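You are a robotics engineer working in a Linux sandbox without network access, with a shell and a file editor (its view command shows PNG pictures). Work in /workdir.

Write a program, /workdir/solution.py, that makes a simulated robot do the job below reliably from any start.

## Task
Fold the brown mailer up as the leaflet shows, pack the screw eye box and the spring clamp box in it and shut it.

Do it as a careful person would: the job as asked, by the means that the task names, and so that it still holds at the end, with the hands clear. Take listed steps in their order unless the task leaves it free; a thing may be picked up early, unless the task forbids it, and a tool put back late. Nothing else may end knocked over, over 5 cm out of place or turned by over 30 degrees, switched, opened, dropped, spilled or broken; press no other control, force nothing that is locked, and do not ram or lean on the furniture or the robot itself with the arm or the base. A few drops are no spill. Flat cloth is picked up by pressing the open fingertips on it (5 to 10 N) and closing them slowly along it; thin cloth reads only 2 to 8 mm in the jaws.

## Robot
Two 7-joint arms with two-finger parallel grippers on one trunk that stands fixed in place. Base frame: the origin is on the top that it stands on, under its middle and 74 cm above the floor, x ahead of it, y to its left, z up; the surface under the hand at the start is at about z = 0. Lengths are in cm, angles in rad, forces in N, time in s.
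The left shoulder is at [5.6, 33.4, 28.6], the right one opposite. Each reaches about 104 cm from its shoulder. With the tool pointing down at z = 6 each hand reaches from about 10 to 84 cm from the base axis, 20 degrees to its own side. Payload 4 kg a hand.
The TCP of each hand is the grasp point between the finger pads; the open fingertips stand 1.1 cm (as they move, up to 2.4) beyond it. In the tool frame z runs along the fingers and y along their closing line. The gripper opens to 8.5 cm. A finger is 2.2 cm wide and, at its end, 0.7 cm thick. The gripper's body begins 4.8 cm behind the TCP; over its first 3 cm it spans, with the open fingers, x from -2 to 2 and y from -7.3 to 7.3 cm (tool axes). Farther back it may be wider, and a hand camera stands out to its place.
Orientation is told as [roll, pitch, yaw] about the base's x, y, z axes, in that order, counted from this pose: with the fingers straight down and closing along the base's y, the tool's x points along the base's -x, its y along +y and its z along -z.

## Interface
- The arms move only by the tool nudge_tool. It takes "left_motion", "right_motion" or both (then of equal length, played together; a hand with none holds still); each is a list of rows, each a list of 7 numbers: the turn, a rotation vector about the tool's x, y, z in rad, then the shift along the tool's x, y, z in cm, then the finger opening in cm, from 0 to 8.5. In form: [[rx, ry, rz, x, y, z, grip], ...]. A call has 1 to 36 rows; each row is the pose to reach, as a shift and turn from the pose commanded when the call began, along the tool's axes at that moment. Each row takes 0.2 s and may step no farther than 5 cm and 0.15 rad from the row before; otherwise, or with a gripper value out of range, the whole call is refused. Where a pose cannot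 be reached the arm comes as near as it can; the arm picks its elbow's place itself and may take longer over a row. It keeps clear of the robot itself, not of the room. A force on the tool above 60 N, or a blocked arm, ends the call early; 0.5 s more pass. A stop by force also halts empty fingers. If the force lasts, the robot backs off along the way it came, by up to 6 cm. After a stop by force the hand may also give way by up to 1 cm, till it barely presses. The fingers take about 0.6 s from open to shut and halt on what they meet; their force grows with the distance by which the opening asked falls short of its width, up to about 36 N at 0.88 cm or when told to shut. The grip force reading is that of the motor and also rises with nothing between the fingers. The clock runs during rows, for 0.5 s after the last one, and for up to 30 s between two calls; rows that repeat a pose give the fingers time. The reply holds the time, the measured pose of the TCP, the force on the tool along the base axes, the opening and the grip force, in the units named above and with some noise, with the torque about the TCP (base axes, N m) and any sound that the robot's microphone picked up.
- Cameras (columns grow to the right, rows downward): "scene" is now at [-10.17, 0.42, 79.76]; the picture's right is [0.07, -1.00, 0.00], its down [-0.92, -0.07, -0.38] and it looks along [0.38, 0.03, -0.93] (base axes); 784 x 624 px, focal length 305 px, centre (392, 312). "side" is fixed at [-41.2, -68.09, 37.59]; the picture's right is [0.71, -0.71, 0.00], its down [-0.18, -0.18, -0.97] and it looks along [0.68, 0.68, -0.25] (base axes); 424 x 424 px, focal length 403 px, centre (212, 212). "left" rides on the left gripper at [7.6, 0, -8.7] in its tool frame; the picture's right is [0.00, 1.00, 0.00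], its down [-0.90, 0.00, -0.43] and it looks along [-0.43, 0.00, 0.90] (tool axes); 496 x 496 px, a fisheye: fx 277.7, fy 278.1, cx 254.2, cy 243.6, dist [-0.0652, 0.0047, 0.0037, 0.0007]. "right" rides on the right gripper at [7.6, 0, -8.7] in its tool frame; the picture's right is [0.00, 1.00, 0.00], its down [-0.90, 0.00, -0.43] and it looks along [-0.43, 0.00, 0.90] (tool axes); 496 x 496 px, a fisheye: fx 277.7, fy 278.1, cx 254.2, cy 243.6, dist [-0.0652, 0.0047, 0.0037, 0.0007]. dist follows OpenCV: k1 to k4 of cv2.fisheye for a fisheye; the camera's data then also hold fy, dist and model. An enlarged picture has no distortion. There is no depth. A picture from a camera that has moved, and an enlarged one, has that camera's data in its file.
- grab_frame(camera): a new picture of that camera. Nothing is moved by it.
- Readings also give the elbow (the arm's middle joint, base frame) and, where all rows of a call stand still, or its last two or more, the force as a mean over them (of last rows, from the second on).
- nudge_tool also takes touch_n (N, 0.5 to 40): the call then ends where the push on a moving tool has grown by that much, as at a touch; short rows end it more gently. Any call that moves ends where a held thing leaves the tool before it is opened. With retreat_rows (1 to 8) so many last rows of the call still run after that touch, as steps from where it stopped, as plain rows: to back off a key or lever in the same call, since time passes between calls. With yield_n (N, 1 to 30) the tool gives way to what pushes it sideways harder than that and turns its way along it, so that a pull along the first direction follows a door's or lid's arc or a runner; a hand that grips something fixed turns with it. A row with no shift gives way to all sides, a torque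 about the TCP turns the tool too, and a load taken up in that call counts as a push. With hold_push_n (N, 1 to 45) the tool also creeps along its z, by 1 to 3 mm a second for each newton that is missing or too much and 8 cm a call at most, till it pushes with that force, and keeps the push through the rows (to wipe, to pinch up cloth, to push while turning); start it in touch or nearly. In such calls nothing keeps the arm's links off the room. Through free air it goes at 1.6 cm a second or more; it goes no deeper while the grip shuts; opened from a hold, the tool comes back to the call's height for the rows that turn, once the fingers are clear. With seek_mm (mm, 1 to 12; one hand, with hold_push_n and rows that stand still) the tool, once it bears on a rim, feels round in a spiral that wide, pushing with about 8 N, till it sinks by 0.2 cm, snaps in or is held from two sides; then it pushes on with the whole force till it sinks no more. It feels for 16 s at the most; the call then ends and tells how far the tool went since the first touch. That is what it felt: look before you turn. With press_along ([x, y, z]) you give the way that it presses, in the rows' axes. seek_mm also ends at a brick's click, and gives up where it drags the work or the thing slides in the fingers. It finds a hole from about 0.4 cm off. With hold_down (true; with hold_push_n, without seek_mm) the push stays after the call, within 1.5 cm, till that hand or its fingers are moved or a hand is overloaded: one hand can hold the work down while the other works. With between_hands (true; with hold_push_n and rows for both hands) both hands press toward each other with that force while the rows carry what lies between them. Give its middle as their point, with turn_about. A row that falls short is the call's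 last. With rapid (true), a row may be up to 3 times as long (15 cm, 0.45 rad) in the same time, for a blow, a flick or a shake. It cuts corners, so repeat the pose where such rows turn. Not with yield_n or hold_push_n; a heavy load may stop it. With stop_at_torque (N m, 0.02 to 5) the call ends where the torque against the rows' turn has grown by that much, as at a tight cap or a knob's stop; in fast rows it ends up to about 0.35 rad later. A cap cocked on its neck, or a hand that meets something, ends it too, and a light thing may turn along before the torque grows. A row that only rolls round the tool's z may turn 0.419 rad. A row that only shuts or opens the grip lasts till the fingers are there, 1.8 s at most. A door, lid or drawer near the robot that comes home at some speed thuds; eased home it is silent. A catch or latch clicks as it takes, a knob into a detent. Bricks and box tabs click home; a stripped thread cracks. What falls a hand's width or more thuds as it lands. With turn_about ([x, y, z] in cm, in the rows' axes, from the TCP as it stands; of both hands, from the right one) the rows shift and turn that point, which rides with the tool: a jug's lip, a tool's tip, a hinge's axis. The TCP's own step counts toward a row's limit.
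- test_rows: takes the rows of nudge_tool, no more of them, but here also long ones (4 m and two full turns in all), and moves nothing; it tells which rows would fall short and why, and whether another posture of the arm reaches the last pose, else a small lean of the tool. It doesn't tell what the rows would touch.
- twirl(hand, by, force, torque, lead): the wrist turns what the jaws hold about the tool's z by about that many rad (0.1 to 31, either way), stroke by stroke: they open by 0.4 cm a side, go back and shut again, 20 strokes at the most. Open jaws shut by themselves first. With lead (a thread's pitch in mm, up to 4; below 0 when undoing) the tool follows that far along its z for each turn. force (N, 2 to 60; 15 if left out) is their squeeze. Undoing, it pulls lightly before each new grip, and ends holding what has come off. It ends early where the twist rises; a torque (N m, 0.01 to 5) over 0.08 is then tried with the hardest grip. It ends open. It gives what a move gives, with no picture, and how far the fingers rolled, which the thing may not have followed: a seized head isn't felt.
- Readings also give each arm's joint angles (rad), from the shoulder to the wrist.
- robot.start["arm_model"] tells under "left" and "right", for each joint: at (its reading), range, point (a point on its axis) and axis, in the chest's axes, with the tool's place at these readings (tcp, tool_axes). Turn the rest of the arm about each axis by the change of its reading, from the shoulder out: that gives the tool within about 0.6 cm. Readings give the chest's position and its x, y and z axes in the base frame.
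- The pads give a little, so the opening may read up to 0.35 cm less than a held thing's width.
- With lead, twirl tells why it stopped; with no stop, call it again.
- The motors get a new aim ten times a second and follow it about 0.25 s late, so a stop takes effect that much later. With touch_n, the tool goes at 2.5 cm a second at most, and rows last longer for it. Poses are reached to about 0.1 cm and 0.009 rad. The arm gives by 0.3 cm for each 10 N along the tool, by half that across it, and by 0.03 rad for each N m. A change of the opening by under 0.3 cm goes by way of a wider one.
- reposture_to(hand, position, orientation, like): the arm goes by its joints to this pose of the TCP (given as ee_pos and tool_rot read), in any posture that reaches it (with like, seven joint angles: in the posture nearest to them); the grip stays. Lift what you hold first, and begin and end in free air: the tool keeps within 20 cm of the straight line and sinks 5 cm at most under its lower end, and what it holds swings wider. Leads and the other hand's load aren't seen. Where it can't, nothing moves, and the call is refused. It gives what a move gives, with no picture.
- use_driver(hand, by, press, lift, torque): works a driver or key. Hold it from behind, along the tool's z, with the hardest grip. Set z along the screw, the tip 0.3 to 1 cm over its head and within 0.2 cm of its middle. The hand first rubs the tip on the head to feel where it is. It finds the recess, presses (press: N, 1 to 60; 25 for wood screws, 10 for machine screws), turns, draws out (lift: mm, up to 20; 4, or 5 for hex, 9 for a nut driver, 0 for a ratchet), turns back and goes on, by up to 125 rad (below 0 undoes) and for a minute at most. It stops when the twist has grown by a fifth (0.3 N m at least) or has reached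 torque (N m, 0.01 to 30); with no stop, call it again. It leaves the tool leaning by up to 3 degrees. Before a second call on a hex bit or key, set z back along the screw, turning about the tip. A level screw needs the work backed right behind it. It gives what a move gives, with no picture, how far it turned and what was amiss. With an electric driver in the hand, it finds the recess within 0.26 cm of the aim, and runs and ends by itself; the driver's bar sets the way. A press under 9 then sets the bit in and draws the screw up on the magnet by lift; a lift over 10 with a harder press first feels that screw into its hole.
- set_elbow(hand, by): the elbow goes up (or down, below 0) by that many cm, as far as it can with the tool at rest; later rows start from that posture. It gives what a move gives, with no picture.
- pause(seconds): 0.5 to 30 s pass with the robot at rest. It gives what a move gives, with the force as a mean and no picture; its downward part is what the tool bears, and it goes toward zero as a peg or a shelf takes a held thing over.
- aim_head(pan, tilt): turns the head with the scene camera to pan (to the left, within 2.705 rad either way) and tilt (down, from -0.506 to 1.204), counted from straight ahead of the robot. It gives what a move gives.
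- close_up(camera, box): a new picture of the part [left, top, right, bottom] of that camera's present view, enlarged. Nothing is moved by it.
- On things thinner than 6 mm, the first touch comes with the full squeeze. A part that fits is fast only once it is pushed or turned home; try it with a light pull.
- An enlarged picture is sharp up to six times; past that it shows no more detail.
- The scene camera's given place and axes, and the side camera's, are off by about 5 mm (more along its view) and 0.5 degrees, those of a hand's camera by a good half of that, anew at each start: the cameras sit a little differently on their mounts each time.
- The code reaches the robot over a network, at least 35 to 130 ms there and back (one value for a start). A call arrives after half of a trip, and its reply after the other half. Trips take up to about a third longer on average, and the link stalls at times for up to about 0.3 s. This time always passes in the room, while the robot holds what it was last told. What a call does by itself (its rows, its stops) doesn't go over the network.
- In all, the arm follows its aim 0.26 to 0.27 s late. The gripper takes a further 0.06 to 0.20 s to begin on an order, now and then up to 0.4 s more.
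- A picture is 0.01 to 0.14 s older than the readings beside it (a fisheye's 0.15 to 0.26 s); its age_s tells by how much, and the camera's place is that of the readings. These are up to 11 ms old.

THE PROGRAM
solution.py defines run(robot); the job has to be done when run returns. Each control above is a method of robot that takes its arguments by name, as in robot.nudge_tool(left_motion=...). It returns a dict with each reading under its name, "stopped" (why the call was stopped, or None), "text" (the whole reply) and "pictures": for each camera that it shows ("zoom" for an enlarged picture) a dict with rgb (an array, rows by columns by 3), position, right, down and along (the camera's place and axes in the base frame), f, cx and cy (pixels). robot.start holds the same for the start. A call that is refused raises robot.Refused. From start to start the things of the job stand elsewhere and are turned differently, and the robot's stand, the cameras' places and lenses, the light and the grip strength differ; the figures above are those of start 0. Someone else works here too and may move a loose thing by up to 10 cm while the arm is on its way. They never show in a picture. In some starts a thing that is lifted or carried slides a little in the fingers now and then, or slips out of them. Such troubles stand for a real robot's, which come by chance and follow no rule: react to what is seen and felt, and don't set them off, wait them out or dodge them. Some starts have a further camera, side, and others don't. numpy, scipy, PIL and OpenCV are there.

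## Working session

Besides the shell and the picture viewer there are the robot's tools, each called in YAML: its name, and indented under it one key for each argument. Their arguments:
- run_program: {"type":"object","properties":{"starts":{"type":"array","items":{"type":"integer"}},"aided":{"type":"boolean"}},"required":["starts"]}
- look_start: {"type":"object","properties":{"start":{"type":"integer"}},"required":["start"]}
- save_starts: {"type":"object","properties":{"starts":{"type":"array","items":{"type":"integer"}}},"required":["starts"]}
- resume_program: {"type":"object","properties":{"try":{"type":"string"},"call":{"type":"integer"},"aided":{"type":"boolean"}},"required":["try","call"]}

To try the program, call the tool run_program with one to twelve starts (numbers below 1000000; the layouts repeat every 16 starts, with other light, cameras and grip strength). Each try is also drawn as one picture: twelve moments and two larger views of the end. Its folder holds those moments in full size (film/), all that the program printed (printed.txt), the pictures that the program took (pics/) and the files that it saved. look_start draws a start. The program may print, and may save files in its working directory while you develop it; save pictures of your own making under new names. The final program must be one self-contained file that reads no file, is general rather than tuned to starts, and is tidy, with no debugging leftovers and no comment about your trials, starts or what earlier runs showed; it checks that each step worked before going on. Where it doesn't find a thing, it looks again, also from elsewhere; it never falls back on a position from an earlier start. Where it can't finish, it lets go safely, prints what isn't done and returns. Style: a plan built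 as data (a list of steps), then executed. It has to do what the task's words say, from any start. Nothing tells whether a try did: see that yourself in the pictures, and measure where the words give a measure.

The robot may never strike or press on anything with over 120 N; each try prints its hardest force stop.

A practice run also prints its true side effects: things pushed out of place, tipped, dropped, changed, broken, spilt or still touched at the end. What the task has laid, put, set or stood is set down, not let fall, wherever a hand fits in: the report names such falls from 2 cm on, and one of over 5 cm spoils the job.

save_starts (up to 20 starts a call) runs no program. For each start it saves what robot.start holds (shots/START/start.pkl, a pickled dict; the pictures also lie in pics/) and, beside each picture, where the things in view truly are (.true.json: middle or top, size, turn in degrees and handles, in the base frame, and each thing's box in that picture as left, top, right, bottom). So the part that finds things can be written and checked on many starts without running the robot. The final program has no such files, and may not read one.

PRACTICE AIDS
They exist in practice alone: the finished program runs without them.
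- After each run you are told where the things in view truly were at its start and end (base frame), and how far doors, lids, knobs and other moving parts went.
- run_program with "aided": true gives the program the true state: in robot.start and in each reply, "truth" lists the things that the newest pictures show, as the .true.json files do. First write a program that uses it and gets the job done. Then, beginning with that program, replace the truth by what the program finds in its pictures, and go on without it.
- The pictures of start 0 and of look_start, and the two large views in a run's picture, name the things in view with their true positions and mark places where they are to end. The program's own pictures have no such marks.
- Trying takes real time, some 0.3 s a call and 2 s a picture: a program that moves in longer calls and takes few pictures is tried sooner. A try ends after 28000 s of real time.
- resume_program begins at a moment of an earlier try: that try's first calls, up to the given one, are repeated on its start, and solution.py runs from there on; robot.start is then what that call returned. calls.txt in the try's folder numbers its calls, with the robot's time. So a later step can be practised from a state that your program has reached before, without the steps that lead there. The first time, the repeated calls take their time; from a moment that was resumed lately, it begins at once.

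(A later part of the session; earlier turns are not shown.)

View /workdir/v/sheet.jpg

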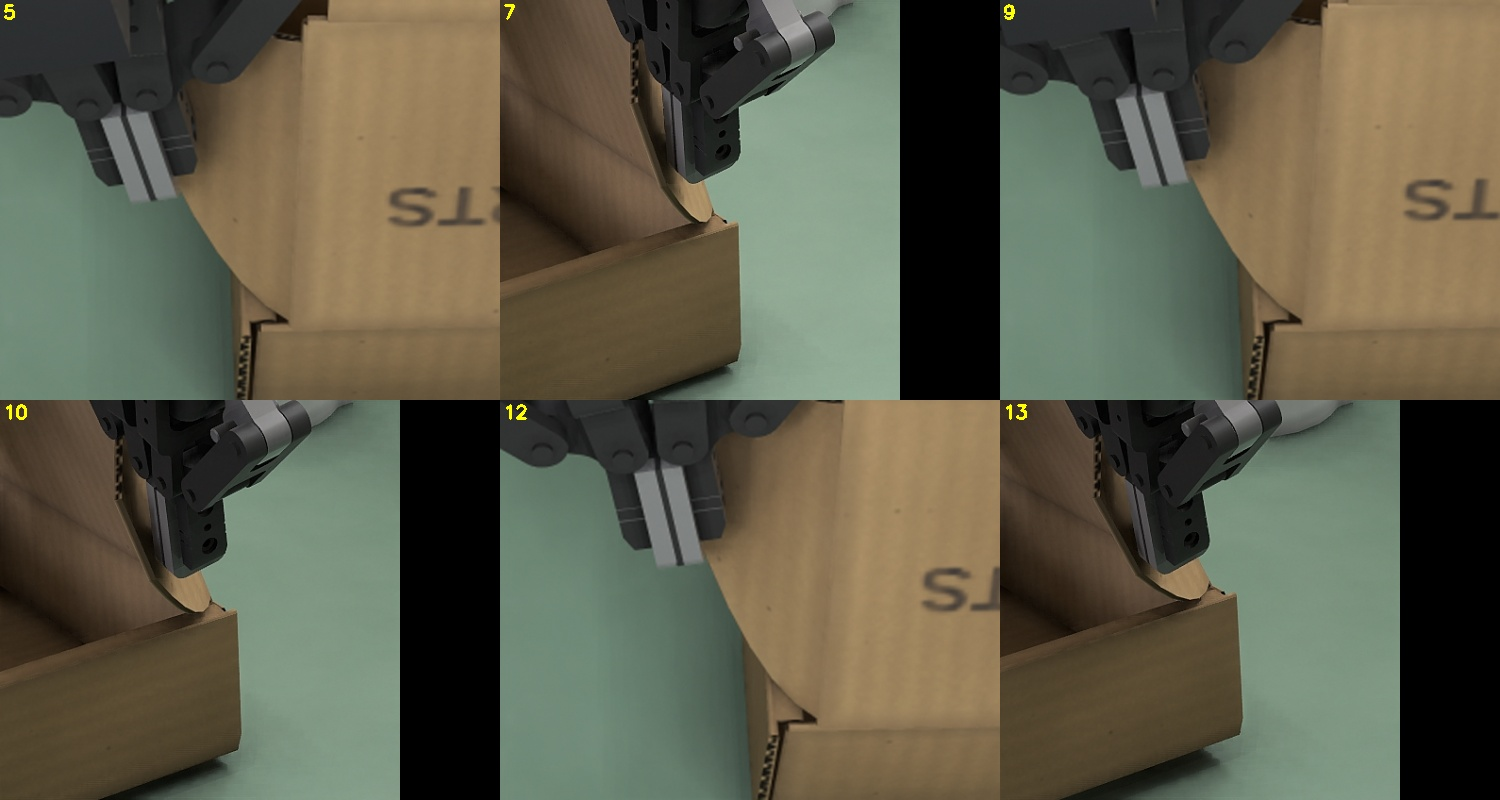

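```bash
cd /workdir; ls; cat mk last; cat lib.py
```

```text
__pycache__
e1.py
geo.py
last
lib.py
mk
pics
rect0.py
runs
shots
solution.py
st.py
start0
t1.py
tops.py
v
#!/bin/bash
(cat lib.py; grep -v '^from lib' geo.py; cat "$@") > solution.py; python3 -m py_compile solution.py
#!/bin/bash
d=$(ls -d runs/* | sort -V | tail -1); date +%T; echo $d; tail -${1:-1} $d/calls.txt | cut -c1-50; cp $d/sheet.jpg v/sheet.jpg 2>/dev/null
import numpy as np, cv2, json
from scipy.spatial.transform import Rotation as Rot
np.set_printoptions(precision=2,suppress=True,linewidth=200)
R0=np.diag([-1.,1,-1]); D=np.radians
def A(*a): return np.array(a,float)
def rz(a): return Rot.from_euler('z',a,degrees=True).as_matrix()
def ry(a): return Rot.from_euler('y',a,degrees=True).as_matrix()
def rx(a): return Rot.from_euler('x',a,degrees=True).as_matrix()
def tip(g): return 1.1+np.sqrt(5.75**2-(g/2-0.57)**2)-4.42
def down(cam): return rz(cam+180)@R0   # camera toward heading cam
class Bot:
    def __init__(s,robot):
        s.r=robot; s.last=robot.start; s.cmd={}; s.g={}
        s.o=A(0,0,0); s.F=np.eye(3); s.n=0; s.shots=[]
        for h in('left','right'):
            s.sync(h); s.g[h]=float(np.clip(s.last[h+'_grip_width'],0,8.5))
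            if s.last[h+'_gripper_force']>8 or s.g[h]<0.15: s.g[h]=0.
    def meas(s,h):
        return A(*s.last[h+'_ee_pos']),Rot.from_euler('xyz',s.last[h+'_tool_rot']).as_matrix()@R0
    def sync(s,h): s.cmd[h]=s.meas(h)
    def force(s,h): return s.F.T@A(*s.last[h+'_ft_force'])
    def at(s,h,cmd=False):
        p,R=s.cmd[h] if cmd else s.meas(h)
        return s.F.T@(p+R[:,2]*tip(s.g[h])-s.o), s.F.T@R
    def move(s,left=None,right=None,v=4.0,w=0.14,quiet=False,**kw):
        """waypoints (tip position, R, grip) in the work frame"""
        W={h:x for h,x in(('left',left),('right',right)) if x is not None}
        W={h:([x] if isinstance(x,tuple) else list(x)) for h,x in W.items()}
        n=max(len(x) for x in W.values())
        cur={h:(*s.at(h,True),s.g[h]) for h in W}; rows={h:[] for h in W}
        for i in range(n):
            nx={}
            for h in W:
                q=W[h][min(i,len(W[h])-1)]; q=tuple(q)+(None,)*(3-len(q))
                nx[h]=tuple(c if a is None else (np.array(a,float)) for a,c in zip(q,cur[h]))
            rv={h:Rot.from_matrix(cur[h][1].T@nx[h][1]).as_rotvec() for h in W}
            k=max(max(int(np.ceil(np.linalg.norm(nx[h][0]-cur[h][0])/v-1e-6)),int(np.ceil(np.linalg.norm(rv[h])/w)),int(np.ceil(abs(nx[h][2]-cur[h][2])/3)),1) for h in W)
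            for j in range(1,k+1):
                t=j/k
                for h in W:
                    g=float(cur[h][2]*(1-t)+nx[h][2]*t); R=s.F@cur[h][1]@Rot.from_rotvec(rv[h]*t).as_matrix()
                    rows[h].append((s.o+s.F@(cur[h][0]*(1-t)+nx[h][0]*t)-R[:,2]*tip(g),R,g))
            cur=nx
        N=len(next(iter(rows.values())))
        for a in range(0,N,36):
            arg={}
            for h in W:
                p0,Q=s.cmd[h]
                arg[h+'_motion']=[[*map(float,Rot.from_matrix(Q.T@R).as_rotvec()),*map(float,Q.T@(p-p0)),float(np.clip(g,0,8.5))] for p,R,g in rows[h][a:a+36]]
            s.last=s.r.nudge_tool(**arg,**kw); s.n+=1
            old=dict(s.cmd)
            for h in W:
                p,R,g=rows[h][a:a+36][-1]; s.cmd[h]=(p,R); s.g[h]=g
            s.extra()
            if "on the row's line" in s.last['text']:
                for h in W:
                    P=[old[h]]+[r[:2] for r in rows[h][a:a+36]]; m=s.meas(h)[0]
                    C=[(P[i][0]*(1-t)+P[i+1][0]*t,P[i][1]@Rot.from_rotvec(Rot.from_matrix(P[i][1].T@P[i+1][1]).as_rotvec()*t).as_matrix()) for i in range(len(P)-1) for t in np.linspace(0,1,11)]
                    s.cmd[h]=min(C,key=lambda c:np.linalg.norm(c[0]-m))
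            elif s.last['stopped'] or 'out of reach' in s.last['text'] or 'hold_push_n' in kw or 'yield_n' in kw:
                for h in W: s.sync(h)
            if s.last['stopped']: break
        if not quiet: s.say(*W)
        return s.last['stopped']
    def extra(s):
        for l in s.last['text'].split('\n'):
            if not l.startswith(('clock','left_','right_','chest','head pan','left joints','right joints','stops so far')): print('   !',l[:230])
    def say(s,*hs):
        print(f"#{s.n} t={s.last['clock']}",*[f"{h[0].upper()} {s.at(h)[0]} e{s.at(h)[0]-s.at(h,True)[0]} F{s.force(h).round(1)} g{s.last[h+'_grip_width']}" for h in hs or('left','right')])
    def pause(s,t=0.5):
        s.last=s.r.pause(seconds=t); s.n+=1; s.extra(); s.say()
    def truth(s,fresh=False):
        if fresh: s.T=s.r.grab_frame(camera='scene')['truth']; s.n+=1
        else: s.T=s.last['truth']
        return {t['name'].replace('brown mailer ',''):t for t in s.T}
    def frame(s,fresh=False):
        m=s.truth(fresh)['brown mailer']; s.o=A(*m['centre'][:2],0); s.F=rz(m['yaw'])
    def angles(s,tag='',fresh=False,eps=0.5):
        T=s.truth(fresh); m=T.get('brown mailer',{})
        print('  >',tag,m.get('centre'),m.get('yaw'),m.get('tilt'),' '.join(''.join(w[0] for w in k.split()).upper()+f"={t['now']:.0f}" for k,t in sorted(T.items()) if abs(t.get('now',0))>eps and not any(x in k for x in getattr(s,'skip',()))))
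    def shot(s,cam='scene',c=(0,3,3),r=24,tag=''):
        k=s.r.start['pictures'].get(cam) or s.__dict__.get('k'+cam)
        if k is None:
            k=s.__dict__['k'+cam]=s.r.grab_frame(camera=cam)['pictures'][cam]; s.n+=1
        if cam in('left','right'): im=s.r.grab_frame(camera=cam)['pictures'][cam]['rgb']
        else:
            P=s.o+s.F@A(*c)-k['position']; z=P@k['along']; x=P@k['right']/z*k['f']+k['cx']; y=P@k['down']/z*k['f']+k['cy']; d=r/z*k['f']
            H,Wd=k['rgb'].shape[:2]
            im=s.r.close_up(camera=cam,box=[int(max(0,x-d)),int(max(0,y-d*H/Wd)),int(min(Wd,x+d)),int(min(H,y+d*H/Wd))])['pictures']['zoom']['rgb']
        s.n+=1
        im=cv2.resize(np.ascontiguousarray(im[...,::-1]),(int(400*im.shape[1]/im.shape[0]),400),interpolation=cv2.INTER_AREA)
        o=np.zeros((400,500,3),'u1'); o[:,:min(500,im.shape[1])]=im[:,:500]
        cv2.putText(o,f'{s.n} {tag}',(3,18),0,0.6,(0,255,255),2); s.shots.append(o)
        L=s.shots+[o*0]*(-len(s.shots)%3)
        cv2.imwrite('sheet.jpg',np.vstack([np.hstack(L[i:i+3]) for i in range(0,len(L),3)]))

def fing(p,R,g,side,off=0.):
    """waypoint that puts the inner tip edge of the finger on tool side +-y at p"""
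    return (A(*p)-R[:,1]*side*(g/2+off),R,g)
def T(cam,lu=0,lv=0): return rx(-lv)@ry(lu)@down(cam)
def pad(p,R,g,n): return (A(*p)+np.sign(R[:,1]@A(*n))*R[:,1]*g/2,R,g)
def sind(a): return np.sin(D(a))
def cosd(a): return np.cos(D(a))
def hold(b,h,u,v,R,g=0,N=30,z=None):
    b.move(**{h:([((u,v,z),R,g)] if z else [])+[((u,v,1.5),R,g),((u,v,0.6),)]},quiet=True)
    b.move(**{h:[((u,v,0.2),)]*3},hold_push_n=N,hold_down=True)
def J(b): print('   q',*[A(*b.last[h+'_joint angles']) for h in('left','right')])
def carry(b,h,x,y,yaw,dz=0,**kw):
    p,R=b.at(h,True); y0=np.degrees(np.arctan2(b.F[1,0],b.F[0,0])); d=b.F.T@(A(x,y,0)-b.o); a=(yaw-y0+180)%360-180
    b.move(**{h:[(d*t+rz(a*t)@p+A(0,0,dz*(t<1)),rz(a*t)@R) for t in np.linspace(0,1,2+int(abs(a)/7))]},**kw)
    b.o=A(x,y,0); b.F=rz(yaw)
SH={'left':A(6,33,28.6),'right':A(6,-33,28.6)}
def wrap(a): return (a+180)%360-180
def hdg(v): return np.degrees(np.arctan2(v[1],v[0]))
def go(b,h,p,R,g=None,z=22,end=True):
    p=A(*p); p0,Q=b.at(h,True)
    az=lambda p,R:hdg(b.o+b.F@(p-R[:,2]*33)-SH[h])
    h0,h1=hdg(Q[:,0]),hdg(R[:,0]); j=wrap(az(p,R)-hdg(b.F@R[:,0]))
    est=wrap(az(p,R)-az(p0,Q))-(j-np.degrees(b.last[h+'_joint angles'][6])*(1 if h=='left' else -1)); d=est+wrap(h1-h0-est)
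    a,c=A(*p0[:2],max(z,p0[2])),A(*p[:2],z); n=int(abs(d)/60)+1
    W=[(a,Q)]+[(a+(c-a)*i/n,down(h0+d*i/n),g) for i in range(1,n)]+[(c,R,g)]+[(p,R,g)]*end
    return b.move(**{h:W},v=7,w=0.3,rapid=True)
def press(b,h,u,v,R,g,z,N):
    b.move(**{h:[((u,v,z+1),R,g),((u,v,z+0.3),),((u,v,z-N/40),)]},quiet=True)
    f=b.force(h)[2]; b.move(**{h:[((u,v,z-N/40-(N-f)/35),)]})
def off(b,h,dz=3):
    b.move(**{h:[(b.at(h,True)[0]+A(0,0,dz),)]},quiet=True); b.sync(h)
I=np.interp
def wallpt(t,th,u,s,n=0):
    """t=+1 back, -1 front; s up the wall, n toward the inside"""
    return A(u,t*(5.4+s*cosd(th)-n*sind(th)),0.15+s*sind(th)+n*cosd(th))
def earwp(sg,t,e,th,d=3.4,offs=1.3,z=2.4):
    p=wallpt(t,th,sg*(9+d*cosd(e)+offs*sind(e)),2.2,d*sind(e)-offs*cosd(e)); p[2]=z
    return (p,T(90-90*sg,sg*I(e,[40,100],[20,0]),-I(e,[10,80],[0,12])) if t>0 else T(90-90*sg,0,-5),0)
```

```bash
cd /workdir; cat geo.py; cat st.py; cat e1.py
```

```text
# offline geometry: card point cloud, hand distance field
from lib import *
I=np.interp
def poly(P,s=0.3):
    P=np.array(P,np.float32); lo,hi=P.min(0),P.max(0)
    G=[(x,y) for x in np.arange(lo[0],hi[0],s) for y in np.arange(lo[1],hi[1],s) if cv2.pointPolygonTest(P,(float(x),float(y)),False)>0]
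    for a,c in zip(P,np.roll(P,-1,0)): G+=list(np.linspace(a,c,int(np.linalg.norm(a-c)/s*1.5)+2))
    G=np.array(G); return np.c_[G,np.full(len(G),0.15)]
def rect(a,b,c,d): return [(a,c),(b,c),(b,d),(a,d)]
PAN={'B':(None,None,None,poly(rect(-9.3,9.3,-5.4,5.4))),
 'FW':('B',(0,-5.4),(-1,0),poly(rect(-9,9,-10.8,-5.4))),'BW':('B',(0,5.4),(1,0),poly(rect(-9,9,5.4,10.9))),
 'L':('BW',(0,10.9),(1,0),poly(rect(-8.2,8.2,10.9,21.3))),'TF':('L',(0,21.3),(1,0),poly([(-7.7,21.3),(7.7,21.3),(7.7,24.3),(7.1,25.4),(6,26),(-6,26),(-7.1,25.4),(-7.7,24.3)]))}
for n,s in(('R',1),('L',-1)):
    m=lambda P,t=1:poly([(s*x,t*y) for x,y in P]); ear=[(9,5.7),(13.85,5.7),(13.85,9.1),(11.4,10.5),(9,10.6)]
    PAN[n+'FE']=('FW',(s*9,0),(0,-s),m(ear,-1)); PAN[n+'BE']=('BW',(s*9,0),(0,-s),m(ear))
    PAN[n+'LW']=('L',(s*8.2,0),(0,-s),m([(8.2,11.1),(9.5,11.4),(10.5,12.2),(12.7,15.5),(12.7,18.9),(8.2,20.5)]))
    PAN[n+'OW']=('B',(s*9.3,0),(0,-s),m(rect(9.3,14.8,-5.5,5.5))); PAN[n+'WT']=(n+'OW',(s*14.8,0),(0,-s),m(rect(14.8,15.5,-5.3,5.3)))
    PAN[n+'IW']=(n+'WT',(s*15.5,0),(0,-s),m([(15.5,-5.1),(20.6,-4.8),(20.6,-3.8),(20.9,-3.8),(20.9,-1.85),(20.6,-1.85),(20.6,1.85),(20.9,1.85),(20.9,3.8),(20.6,3.8),(20.6,4.8),(15.5,5.1)]))
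def place(k,P,ang):
    while PAN[k][0]:
        par,o,ax,_=PAN[k]; o=A(*o,0.15); P=Rot.from_rotvec(A(*ax,0)*D(ang.get(k,0))).apply(P-o)+o; k=par
    return P
def card(**ang): return {k:place(k,v[3],ang) for k,v in PAN.items()}
def parts(g):
    t=tip(g); o=g/2; kn=(I(g,[0,4,8.5],[5.55,6.4,6.8]),I(g,[0,4,8.5],[8.9,9.7,10.0])); L={}
    for n,s in(('+',1),('-',-1)):
        L['pad'+n]=('b',(0,s*(o+.325),1.95),(1.1,.325,1.95)); L['fin'+n]=('b',(0,s*(o+.95),2.45),(.8,.3,1.75))
        L['fol'+n]=('c',(s*(o+.6),4.3),(s*(o+2.1),5),.55,1.35); L['cpl'+n]=('c',(s*(o+2.1),5),(s*kn[0],kn[1]),.6,1.4)
        L['ink'+n]=('c',(s*(o+.6),4.3),(s*1.3,7.5+t),.55,1.85); L['drv'+n]=('c',(s*kn[0],kn[1]),(s*3,8.5+t),.6,1.4)
    L['palm']=('c',(-1.3,7.6+t),(1.3,7.6+t),2.8,1.75); L['body']=('z',3.75,10.2+t,14+t); L['wrist']=('z',4.7,14+t,34+t)
    L['bbox']=('b',(-4.2,0,10.35+t),(1.1,1.7,1.85)); L['cam']=('b',(8.05,0,10.05+t),(1.65,1.7,1.65)); L['mod']=('b',(5.5,0,15.3+t),(2.2,4.3,1.3))
    return L
def sdf(P,p,R,g):
    Q=(P-p)@R*A(1,1,-1); out={}
    def comb(*d): d=np.stack(d,1); return np.linalg.norm(np.maximum(d,0),axis=1)+np.minimum(d.max(1),0)
    for k,q in parts(g).items():
        if q[0]=='b': out[k]=comb(*(abs(Q-q[1])-q[2]).T)
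        elif q[0]=='z': out[k]=comb(np.hypot(Q[:,0],Q[:,1])-q[1],abs(Q[:,2]-(q[2]+q[3])/2)-(q[3]-q[2])/2)
        else:
            a,c=A(*q[1]),A(*q[2]); t=np.clip((Q[:,1:]-a)@(c-a)/((c-a)@(c-a)),0,1)
            out[k]=comb(np.linalg.norm(Q[:,1:]-a-t[:,None]*(c-a),axis=1)-q[3],abs(Q[:,0])-q[4])
    return out
def near(wp,m=0.5,tag='',**ang):
    S=[]
    for k,P in card(**ang).items():
        for n,d in sdf(P,A(*wp[0]),wp[1],wp[2]).items():
            if d.min()-0.15<m: S.append(f'{k}/{n}:{d.min()-0.15:.1f}')
    print(tag,A(*wp[0]),*S)
def fit(wp,k,dirn,gap=0,**ang):
    """slide the waypoint along dirn (from far) till the hand touches panel k"""
    P=place(k,PAN[k][3],ang); d=A(*dirn)/np.linalg.norm(dirn); p=A(*wp[0])-1.5*d
    for _ in range(12): p=p+d*(min(x.min() for x in sdf(P,p,wp[1],wp[2]).values())-0.15-gap)
    return (p,wp[1],wp[2])
def ear(sg,t,e,th,**kw):
    k='LR'[sg>0]+'FB'[t>0]+'E'; w=earwp(sg,t,e,th,**kw)
    return fit(w,k,(-sg*sind(e),-t*cosd(e),0),**{k:e,'FW':th,'BW':th})
def bear(sg,e,th):
    E=[-15,0,25,50,70,90,120,160]
    g=I(e,E,[8.5,8.5,7,4.3,2,0,0,0]); lu=I(e,E,[13,13,13,12,8,3,0,0]); lv=I(e,E,[0,0,6,16,19,20,20,21]); d=I(e,E,[4.3,4.3,4.3,4.1,3.9,3.7,3.5,3.4])
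    R=T(90-90*sg,sg*lu,-lv); p=wallpt(1,th,sg*(9+d*cosd(e)+1.0*sind(e)),2.2,d*sind(e)-1.0*cosd(e)); p[2]=1.8+g*sind(lv)*.8
    p=p-(g/2+0.3*(g>0))*R[:,1]*np.sign(R[1,1]); k='LR'[sg>0]+'BE'
    return fit((p,R,g),k,(-sg*sind(e),-cosd(e),0),**{k:e,'BW':th})
BE=[(15.8,9.4,1.8,8.5,17,-6,-30),(13.4,8.8,1.4,8.5,18,-6,-32),(13.2,5.2,1.2,8,18,-4,-10),(12.5,3.3,1.2,6,18,2,18),(11.3,2,1.5,4.5,12,11,50),(9.2,1.6,1.4,4,4,16,85),(7,1.7,1.2,4,0,17,90),(5.7,3.05,1,4,0,22,90)]
def bwp(sg,u,v,z,g,lu,lv,y): return pad((sg*u,v,z),T(90-90*sg-sg*y,sg*lu,-lv),g,(-sg*sind(y),-cosd(y),0))
def fear(sg,e):
    k='LR'[sg>0]+'FE'; p=earwp(sg,-1,e,90)[0]
    return fit((p,T(-90,sg*8,0),0),k,(-sg*sind(e),cosd(e),0),**{k:e,'FW':90})
def ears(b,h,sg,th):
    M=lambda W,**k:b.move(**{h:W},**k)
    W=[bwp(sg,*r) for r in BE]; go(b,h,*W[0],z=12)
    for S in(W[1:4],W[4:7],W[7:]):
        M(S,v=2); b.angles()
    b.pause(1.5)
    M([W[-2],W[-3],(W[-3][0]+A(0,-2.5,5),)],quiet=True); b.angles('rest')
    w=fear(sg,-25); M([(w[0]+A(0,0,5),w[1]),w],quiet=True)
    M([fear(sg,e) for e in(15,40,65,90,115,140,160)],v=2); b.pause(1.5)
    w=fear(sg,120); M([fear(sg,140),w,(w[0]+A(0,0,6),),((18*sg,-2,12),)],quiet=True); b.angles('rest')
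def sideup(b,h,o,sg,piv):
    H,RH=b.at(o,True)
    def roll(a): P=A(-sg*piv,0,0); return (P+ry(-sg*a)@(H-P),ry(-sg*a)@RH,0)
    def W(E,l,dl=2.3,gap=0):
        R=T(-90,sg*l,-5); return (A(*E)+R[:,2]*dl+ry(sg*l)@A(sg*(1.25+gap),0,0),R,0)
    def E(f): return A(sg*(9.3+11.3*cosd(f)+0.15*sind(f)),-0.4,0.15+11.3*sind(f))
    a=np.degrees(np.arcsin(6/(20.6+piv)))
    b.move(**{o:[roll(a)],h:[((24*sg,-1,12),)]},quiet=True); go(b,h,*W((20.3*sg,-0.4,5.4),25,gap=1.2),z=12)
    b.move(**{h:[W((20.3*sg,-0.4,5.4),25)]}); b.angles()
    b.move(**{o:[roll(a/2),roll(0)],h:[W((19.9*sg,-0.4,5.5),25),W(E(30),25)]}); b.angles()
    b.move(**{h:[W(E(f),I(f,[30,80],[25,0])) for f in(45,60,75,90)]},v=2.5); b.angles()

def rollin(b,h,sg):
    R=T(-90,0,-7)
    for S in(((8.3,9.2,0),(6.3,8.2,0),(4.8,6.7,0),(5.2,6.6,5),(5.2,4.8,5),(5.2,3.2,4.6),(5.8,2.4,3.7),(7,2.2,2.5),(8,2.2,1.5),(8.6,2.2,0.7),(8.6,2.2,0.7)),):
        b.move(**{h:[((sg*(q+g/2),-0.9,z),R,g) for q,z,g in S]},v=2); b.angles()
    b.move(**{h:[((sg*8.95,-0.9,2.2),R,2.5)]*2+[((sg*8.95,-0.9,7.5),),((sg*8.9,0.5,7.5),T(-90,0,-12),0)]},quiet=True)
    b.move(**{h:[((sg*8.9,0.5,6.4),),((sg*8.9,0.5,5.4),),((sg*8.9,0.5,5.4),),((sg*8.9,0.5,8),)]},v=1); b.angles()
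def click(b,h,sg):
    R=T(-90,0,-7); M=lambda W,**k:b.move(**{h:W},**k)
    M([((sg*8.95,-0.9,2.2),R,0)]*2); b.angles()
    M([((sg*8.95,-0.9,2.2),R,2.5)]*2+[((sg*8.95,-0.9,7.5),),((sg*8.9,0.5,7.5),T(-90,0,-12),0)],quiet=True)
    M([((sg*8.9,0.5,6.4),),((sg*8.9,0.5,5.4),),((sg*8.9,0.5,5.4),),((sg*8.9,0.5,8),)],v=1); b.angles()
def wingwp(sg,e,lam=0):
    k='LR'[sg>0]+'LW'; d=I(e,[0,160],[3.9,3.3]); p=A(sg*(8.2+d*cosd(e)+1.3*sind(e)),5.4-d*sind(e)+1.3*cosd(e)-4.5*sind(lam),10)
    return fit((p,T(-90,sg*I(e,[30,100],[19,0]),-I(e,[0,40,80,160],[-4,4,14,16])),0),k,(-sg*sind(e),-cosd(e),0),**{k:e,'BW':90,'L':lam})
def wing(b,h,sg):
    M=lambda W,**k:b.move(**{h:W},**k)
    w=wingwp(sg,-20); M([((sg*15,0,11),w[1],0),(w[0]+A(3*sg,0,0),),w],quiet=True)
    for S in(((15,6),(40,8)),((65,5),(90,0)),((115,-4),(140,-8),(163,-10))):
        M([wingwp(sg,*e) for e in S],v=2); b.angles(fresh=True)
    b.pause(1.5)
    w=wingwp(sg,80); M([wingwp(sg,135),wingwp(sg,105),w,(w[0]+A(3*sg,-3,2),)],quiet=True); b.angles('rest',True)
def run(robot):
    b=Bot(robot); b.frame(); b.skip=('ear','inner','outer','top'); h='left'; sg=1
    M=lambda W,**k:b.move(**{h:W},**k)
    w=wingwp(sg,-20); M([((sg*15,0,11),w[1],0),(w[0]+A(3*sg,0,0),),w,wingwp(1,15,6),wingwp(1,40,8)],v=2)
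    for e in((50,7),(60,6),(68,4),(76,3)):
        M([wingwp(sg,*e)]*2); b.angles()
        if e[0]>55: b.shot(r=6,c=(10,3,8)); b.shot('side',r=7,c=(10,3,8))
        if b.force(h)[0]>10: break
```

```bash
cd /workdir; ls runs | tail -5; ls runs/044_start2 runs/044_start2/film; ls v; cat runs/043_start2/calls.txt | tail -15 | cut -c1-100; python3 - <<'E'
import json
d=json.load(open('shots/2/pics/000_scene.true.json'))
for t in d['things']: print(t)
E
```

```text
040_start2
041_start2
042_start2
043_start2
044_start2
runs/044_start2:
calls.txt
film
film.png
pics
printed.txt
sheet.jpg
solution.py

runs/044_start2/film:
00_294s.png
01_294s.png
02_310s.png
03_310s.png
04_310s.png
05_310s.png
06_310s.png
07_310s.png
08_310s.png
09_310s.png
10_313s.png
11_313s.png
grip.png
m0.png
m1.png
rect.png
sheet.jpg
sides.png
tops.png
175 304.4 s nudge_tool
176 306.7 s nudge_tool
177 308.0 s nudge_tool
178 308.1 s grab_frame
179 309.4 s nudge_tool
180 309.6 s grab_frame
181 310.9 s nudge_tool
182 311.1 s grab_frame
183 313.2 s pause
184 314.9 s nudge_tool
185 315.0 s grab_frame
186 315.1 s grab_frame
187 315.2 s close_up
188 315.4 s grab_frame
189 315.5 s close_up
{'name': 'brown mailer', 'centre': [24.8, -12.2, 0.2], 'size': [18.6, 10.8, 0.3], 'yaw': 114.0, 'tilt': 0, 'foot_top_z': [0.0, 0.3], 'box': [389, 282, 466, 342]}
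{'name': 'screw eye box', 'centre': [19.1, -37.0, 1.0], 'size': [9.2, 4.6, 2.0], 'yaw': 74.0, 'tilt': 0, 'foot_top_z': [0.0, 2.0], 'box': [502, 312, 540, 336]}
{'name': 'brown mailer inside', 'top': [24.4, -12.4, 0.3], 'size': [14.2, 8.1], 'yaw': 114.0}
{'name': 'spring clamp box', 'centre': [21.8, 23.3, 0.9], 'size': [7.6, 4.2, 1.8], 'yaw': 58.0, 'tilt': 0, 'foot_top_z': [0.0, 1.8], 'box': [281, 311, 315, 338]}
{'name': 'brown mailer front wall', 'centre': [32.2, -8.9, 0.2], 'moves': 'turns', 'axis': [0.41, -0.91, 0.0], 'pivot': [29.7, -10.0, 0.2], 'now': 0.0, 'shut_open': [90.0, 0.0], 'box': [381, 268, 445, 308]}
{'name': 'brown mailer left inner wall', 'centre': [32.2, -28.8, 0.2], 'handles': [[33.0, -30.6, 0.2]], 'moves': 'turns', 'axis': [-0.91, -0.41, 0.0], 'pivot': [31.1, -26.4, 0.2], 'now': 0.0, 'shut_open': [90.0, 0.0], 'box': [466, 268, 500, 303]}
{'name': 'brown mailer left front ear', 'centre': [36.7, -19.3, 0.2], 'handles': [[37.1, -21.1, 0.2]], 'moves': 'turns', 'axis': [-0.91, -0.41, 0.0], 'pivot': [36.0, -17.0, 0.2], 'now': -0.0, 'shut_open': [90.0, 0.0], 'box': [437, 265, 459, 282]}
{'name': 'brown mailer right front ear', 'centre': [27.4, 1.4, 0.2], 'handles': [[26.3, 3.0, 0.2]], 'moves': 'turns', 'axis': [0.91, 0.41, 0.0], 'pivot': [28.6, -0.6, 0.2], 'now': -0.0, 'shut_open': [90.0, 0.0], 'box': [368, 293, 389, 314]}
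{'name': 'brown mailer left wall top', 'centre': [31.0, -26.1, 0.2], 'moves': 'turns', 'axis': [-0.91, -0.41, 0.0], 'pivot': [30.8, -25.7, 0.2], 'now': 0.0, 'shut_open': [90.0, 0.0], 'box': [464, 274, 485, 304]}
{'name': 'brown mailer left outer wall', 'centre': [29.7, -23.2, 0.2], 'moves': 'turns', 'axis': [-0.91, -0.41, 0.0], 'pivot': [28.6, -20.7, 0.2], 'now': -0.0, 'shut_open': [90.0, 0.0], 'box': [447, 274, 484, 313]}
```

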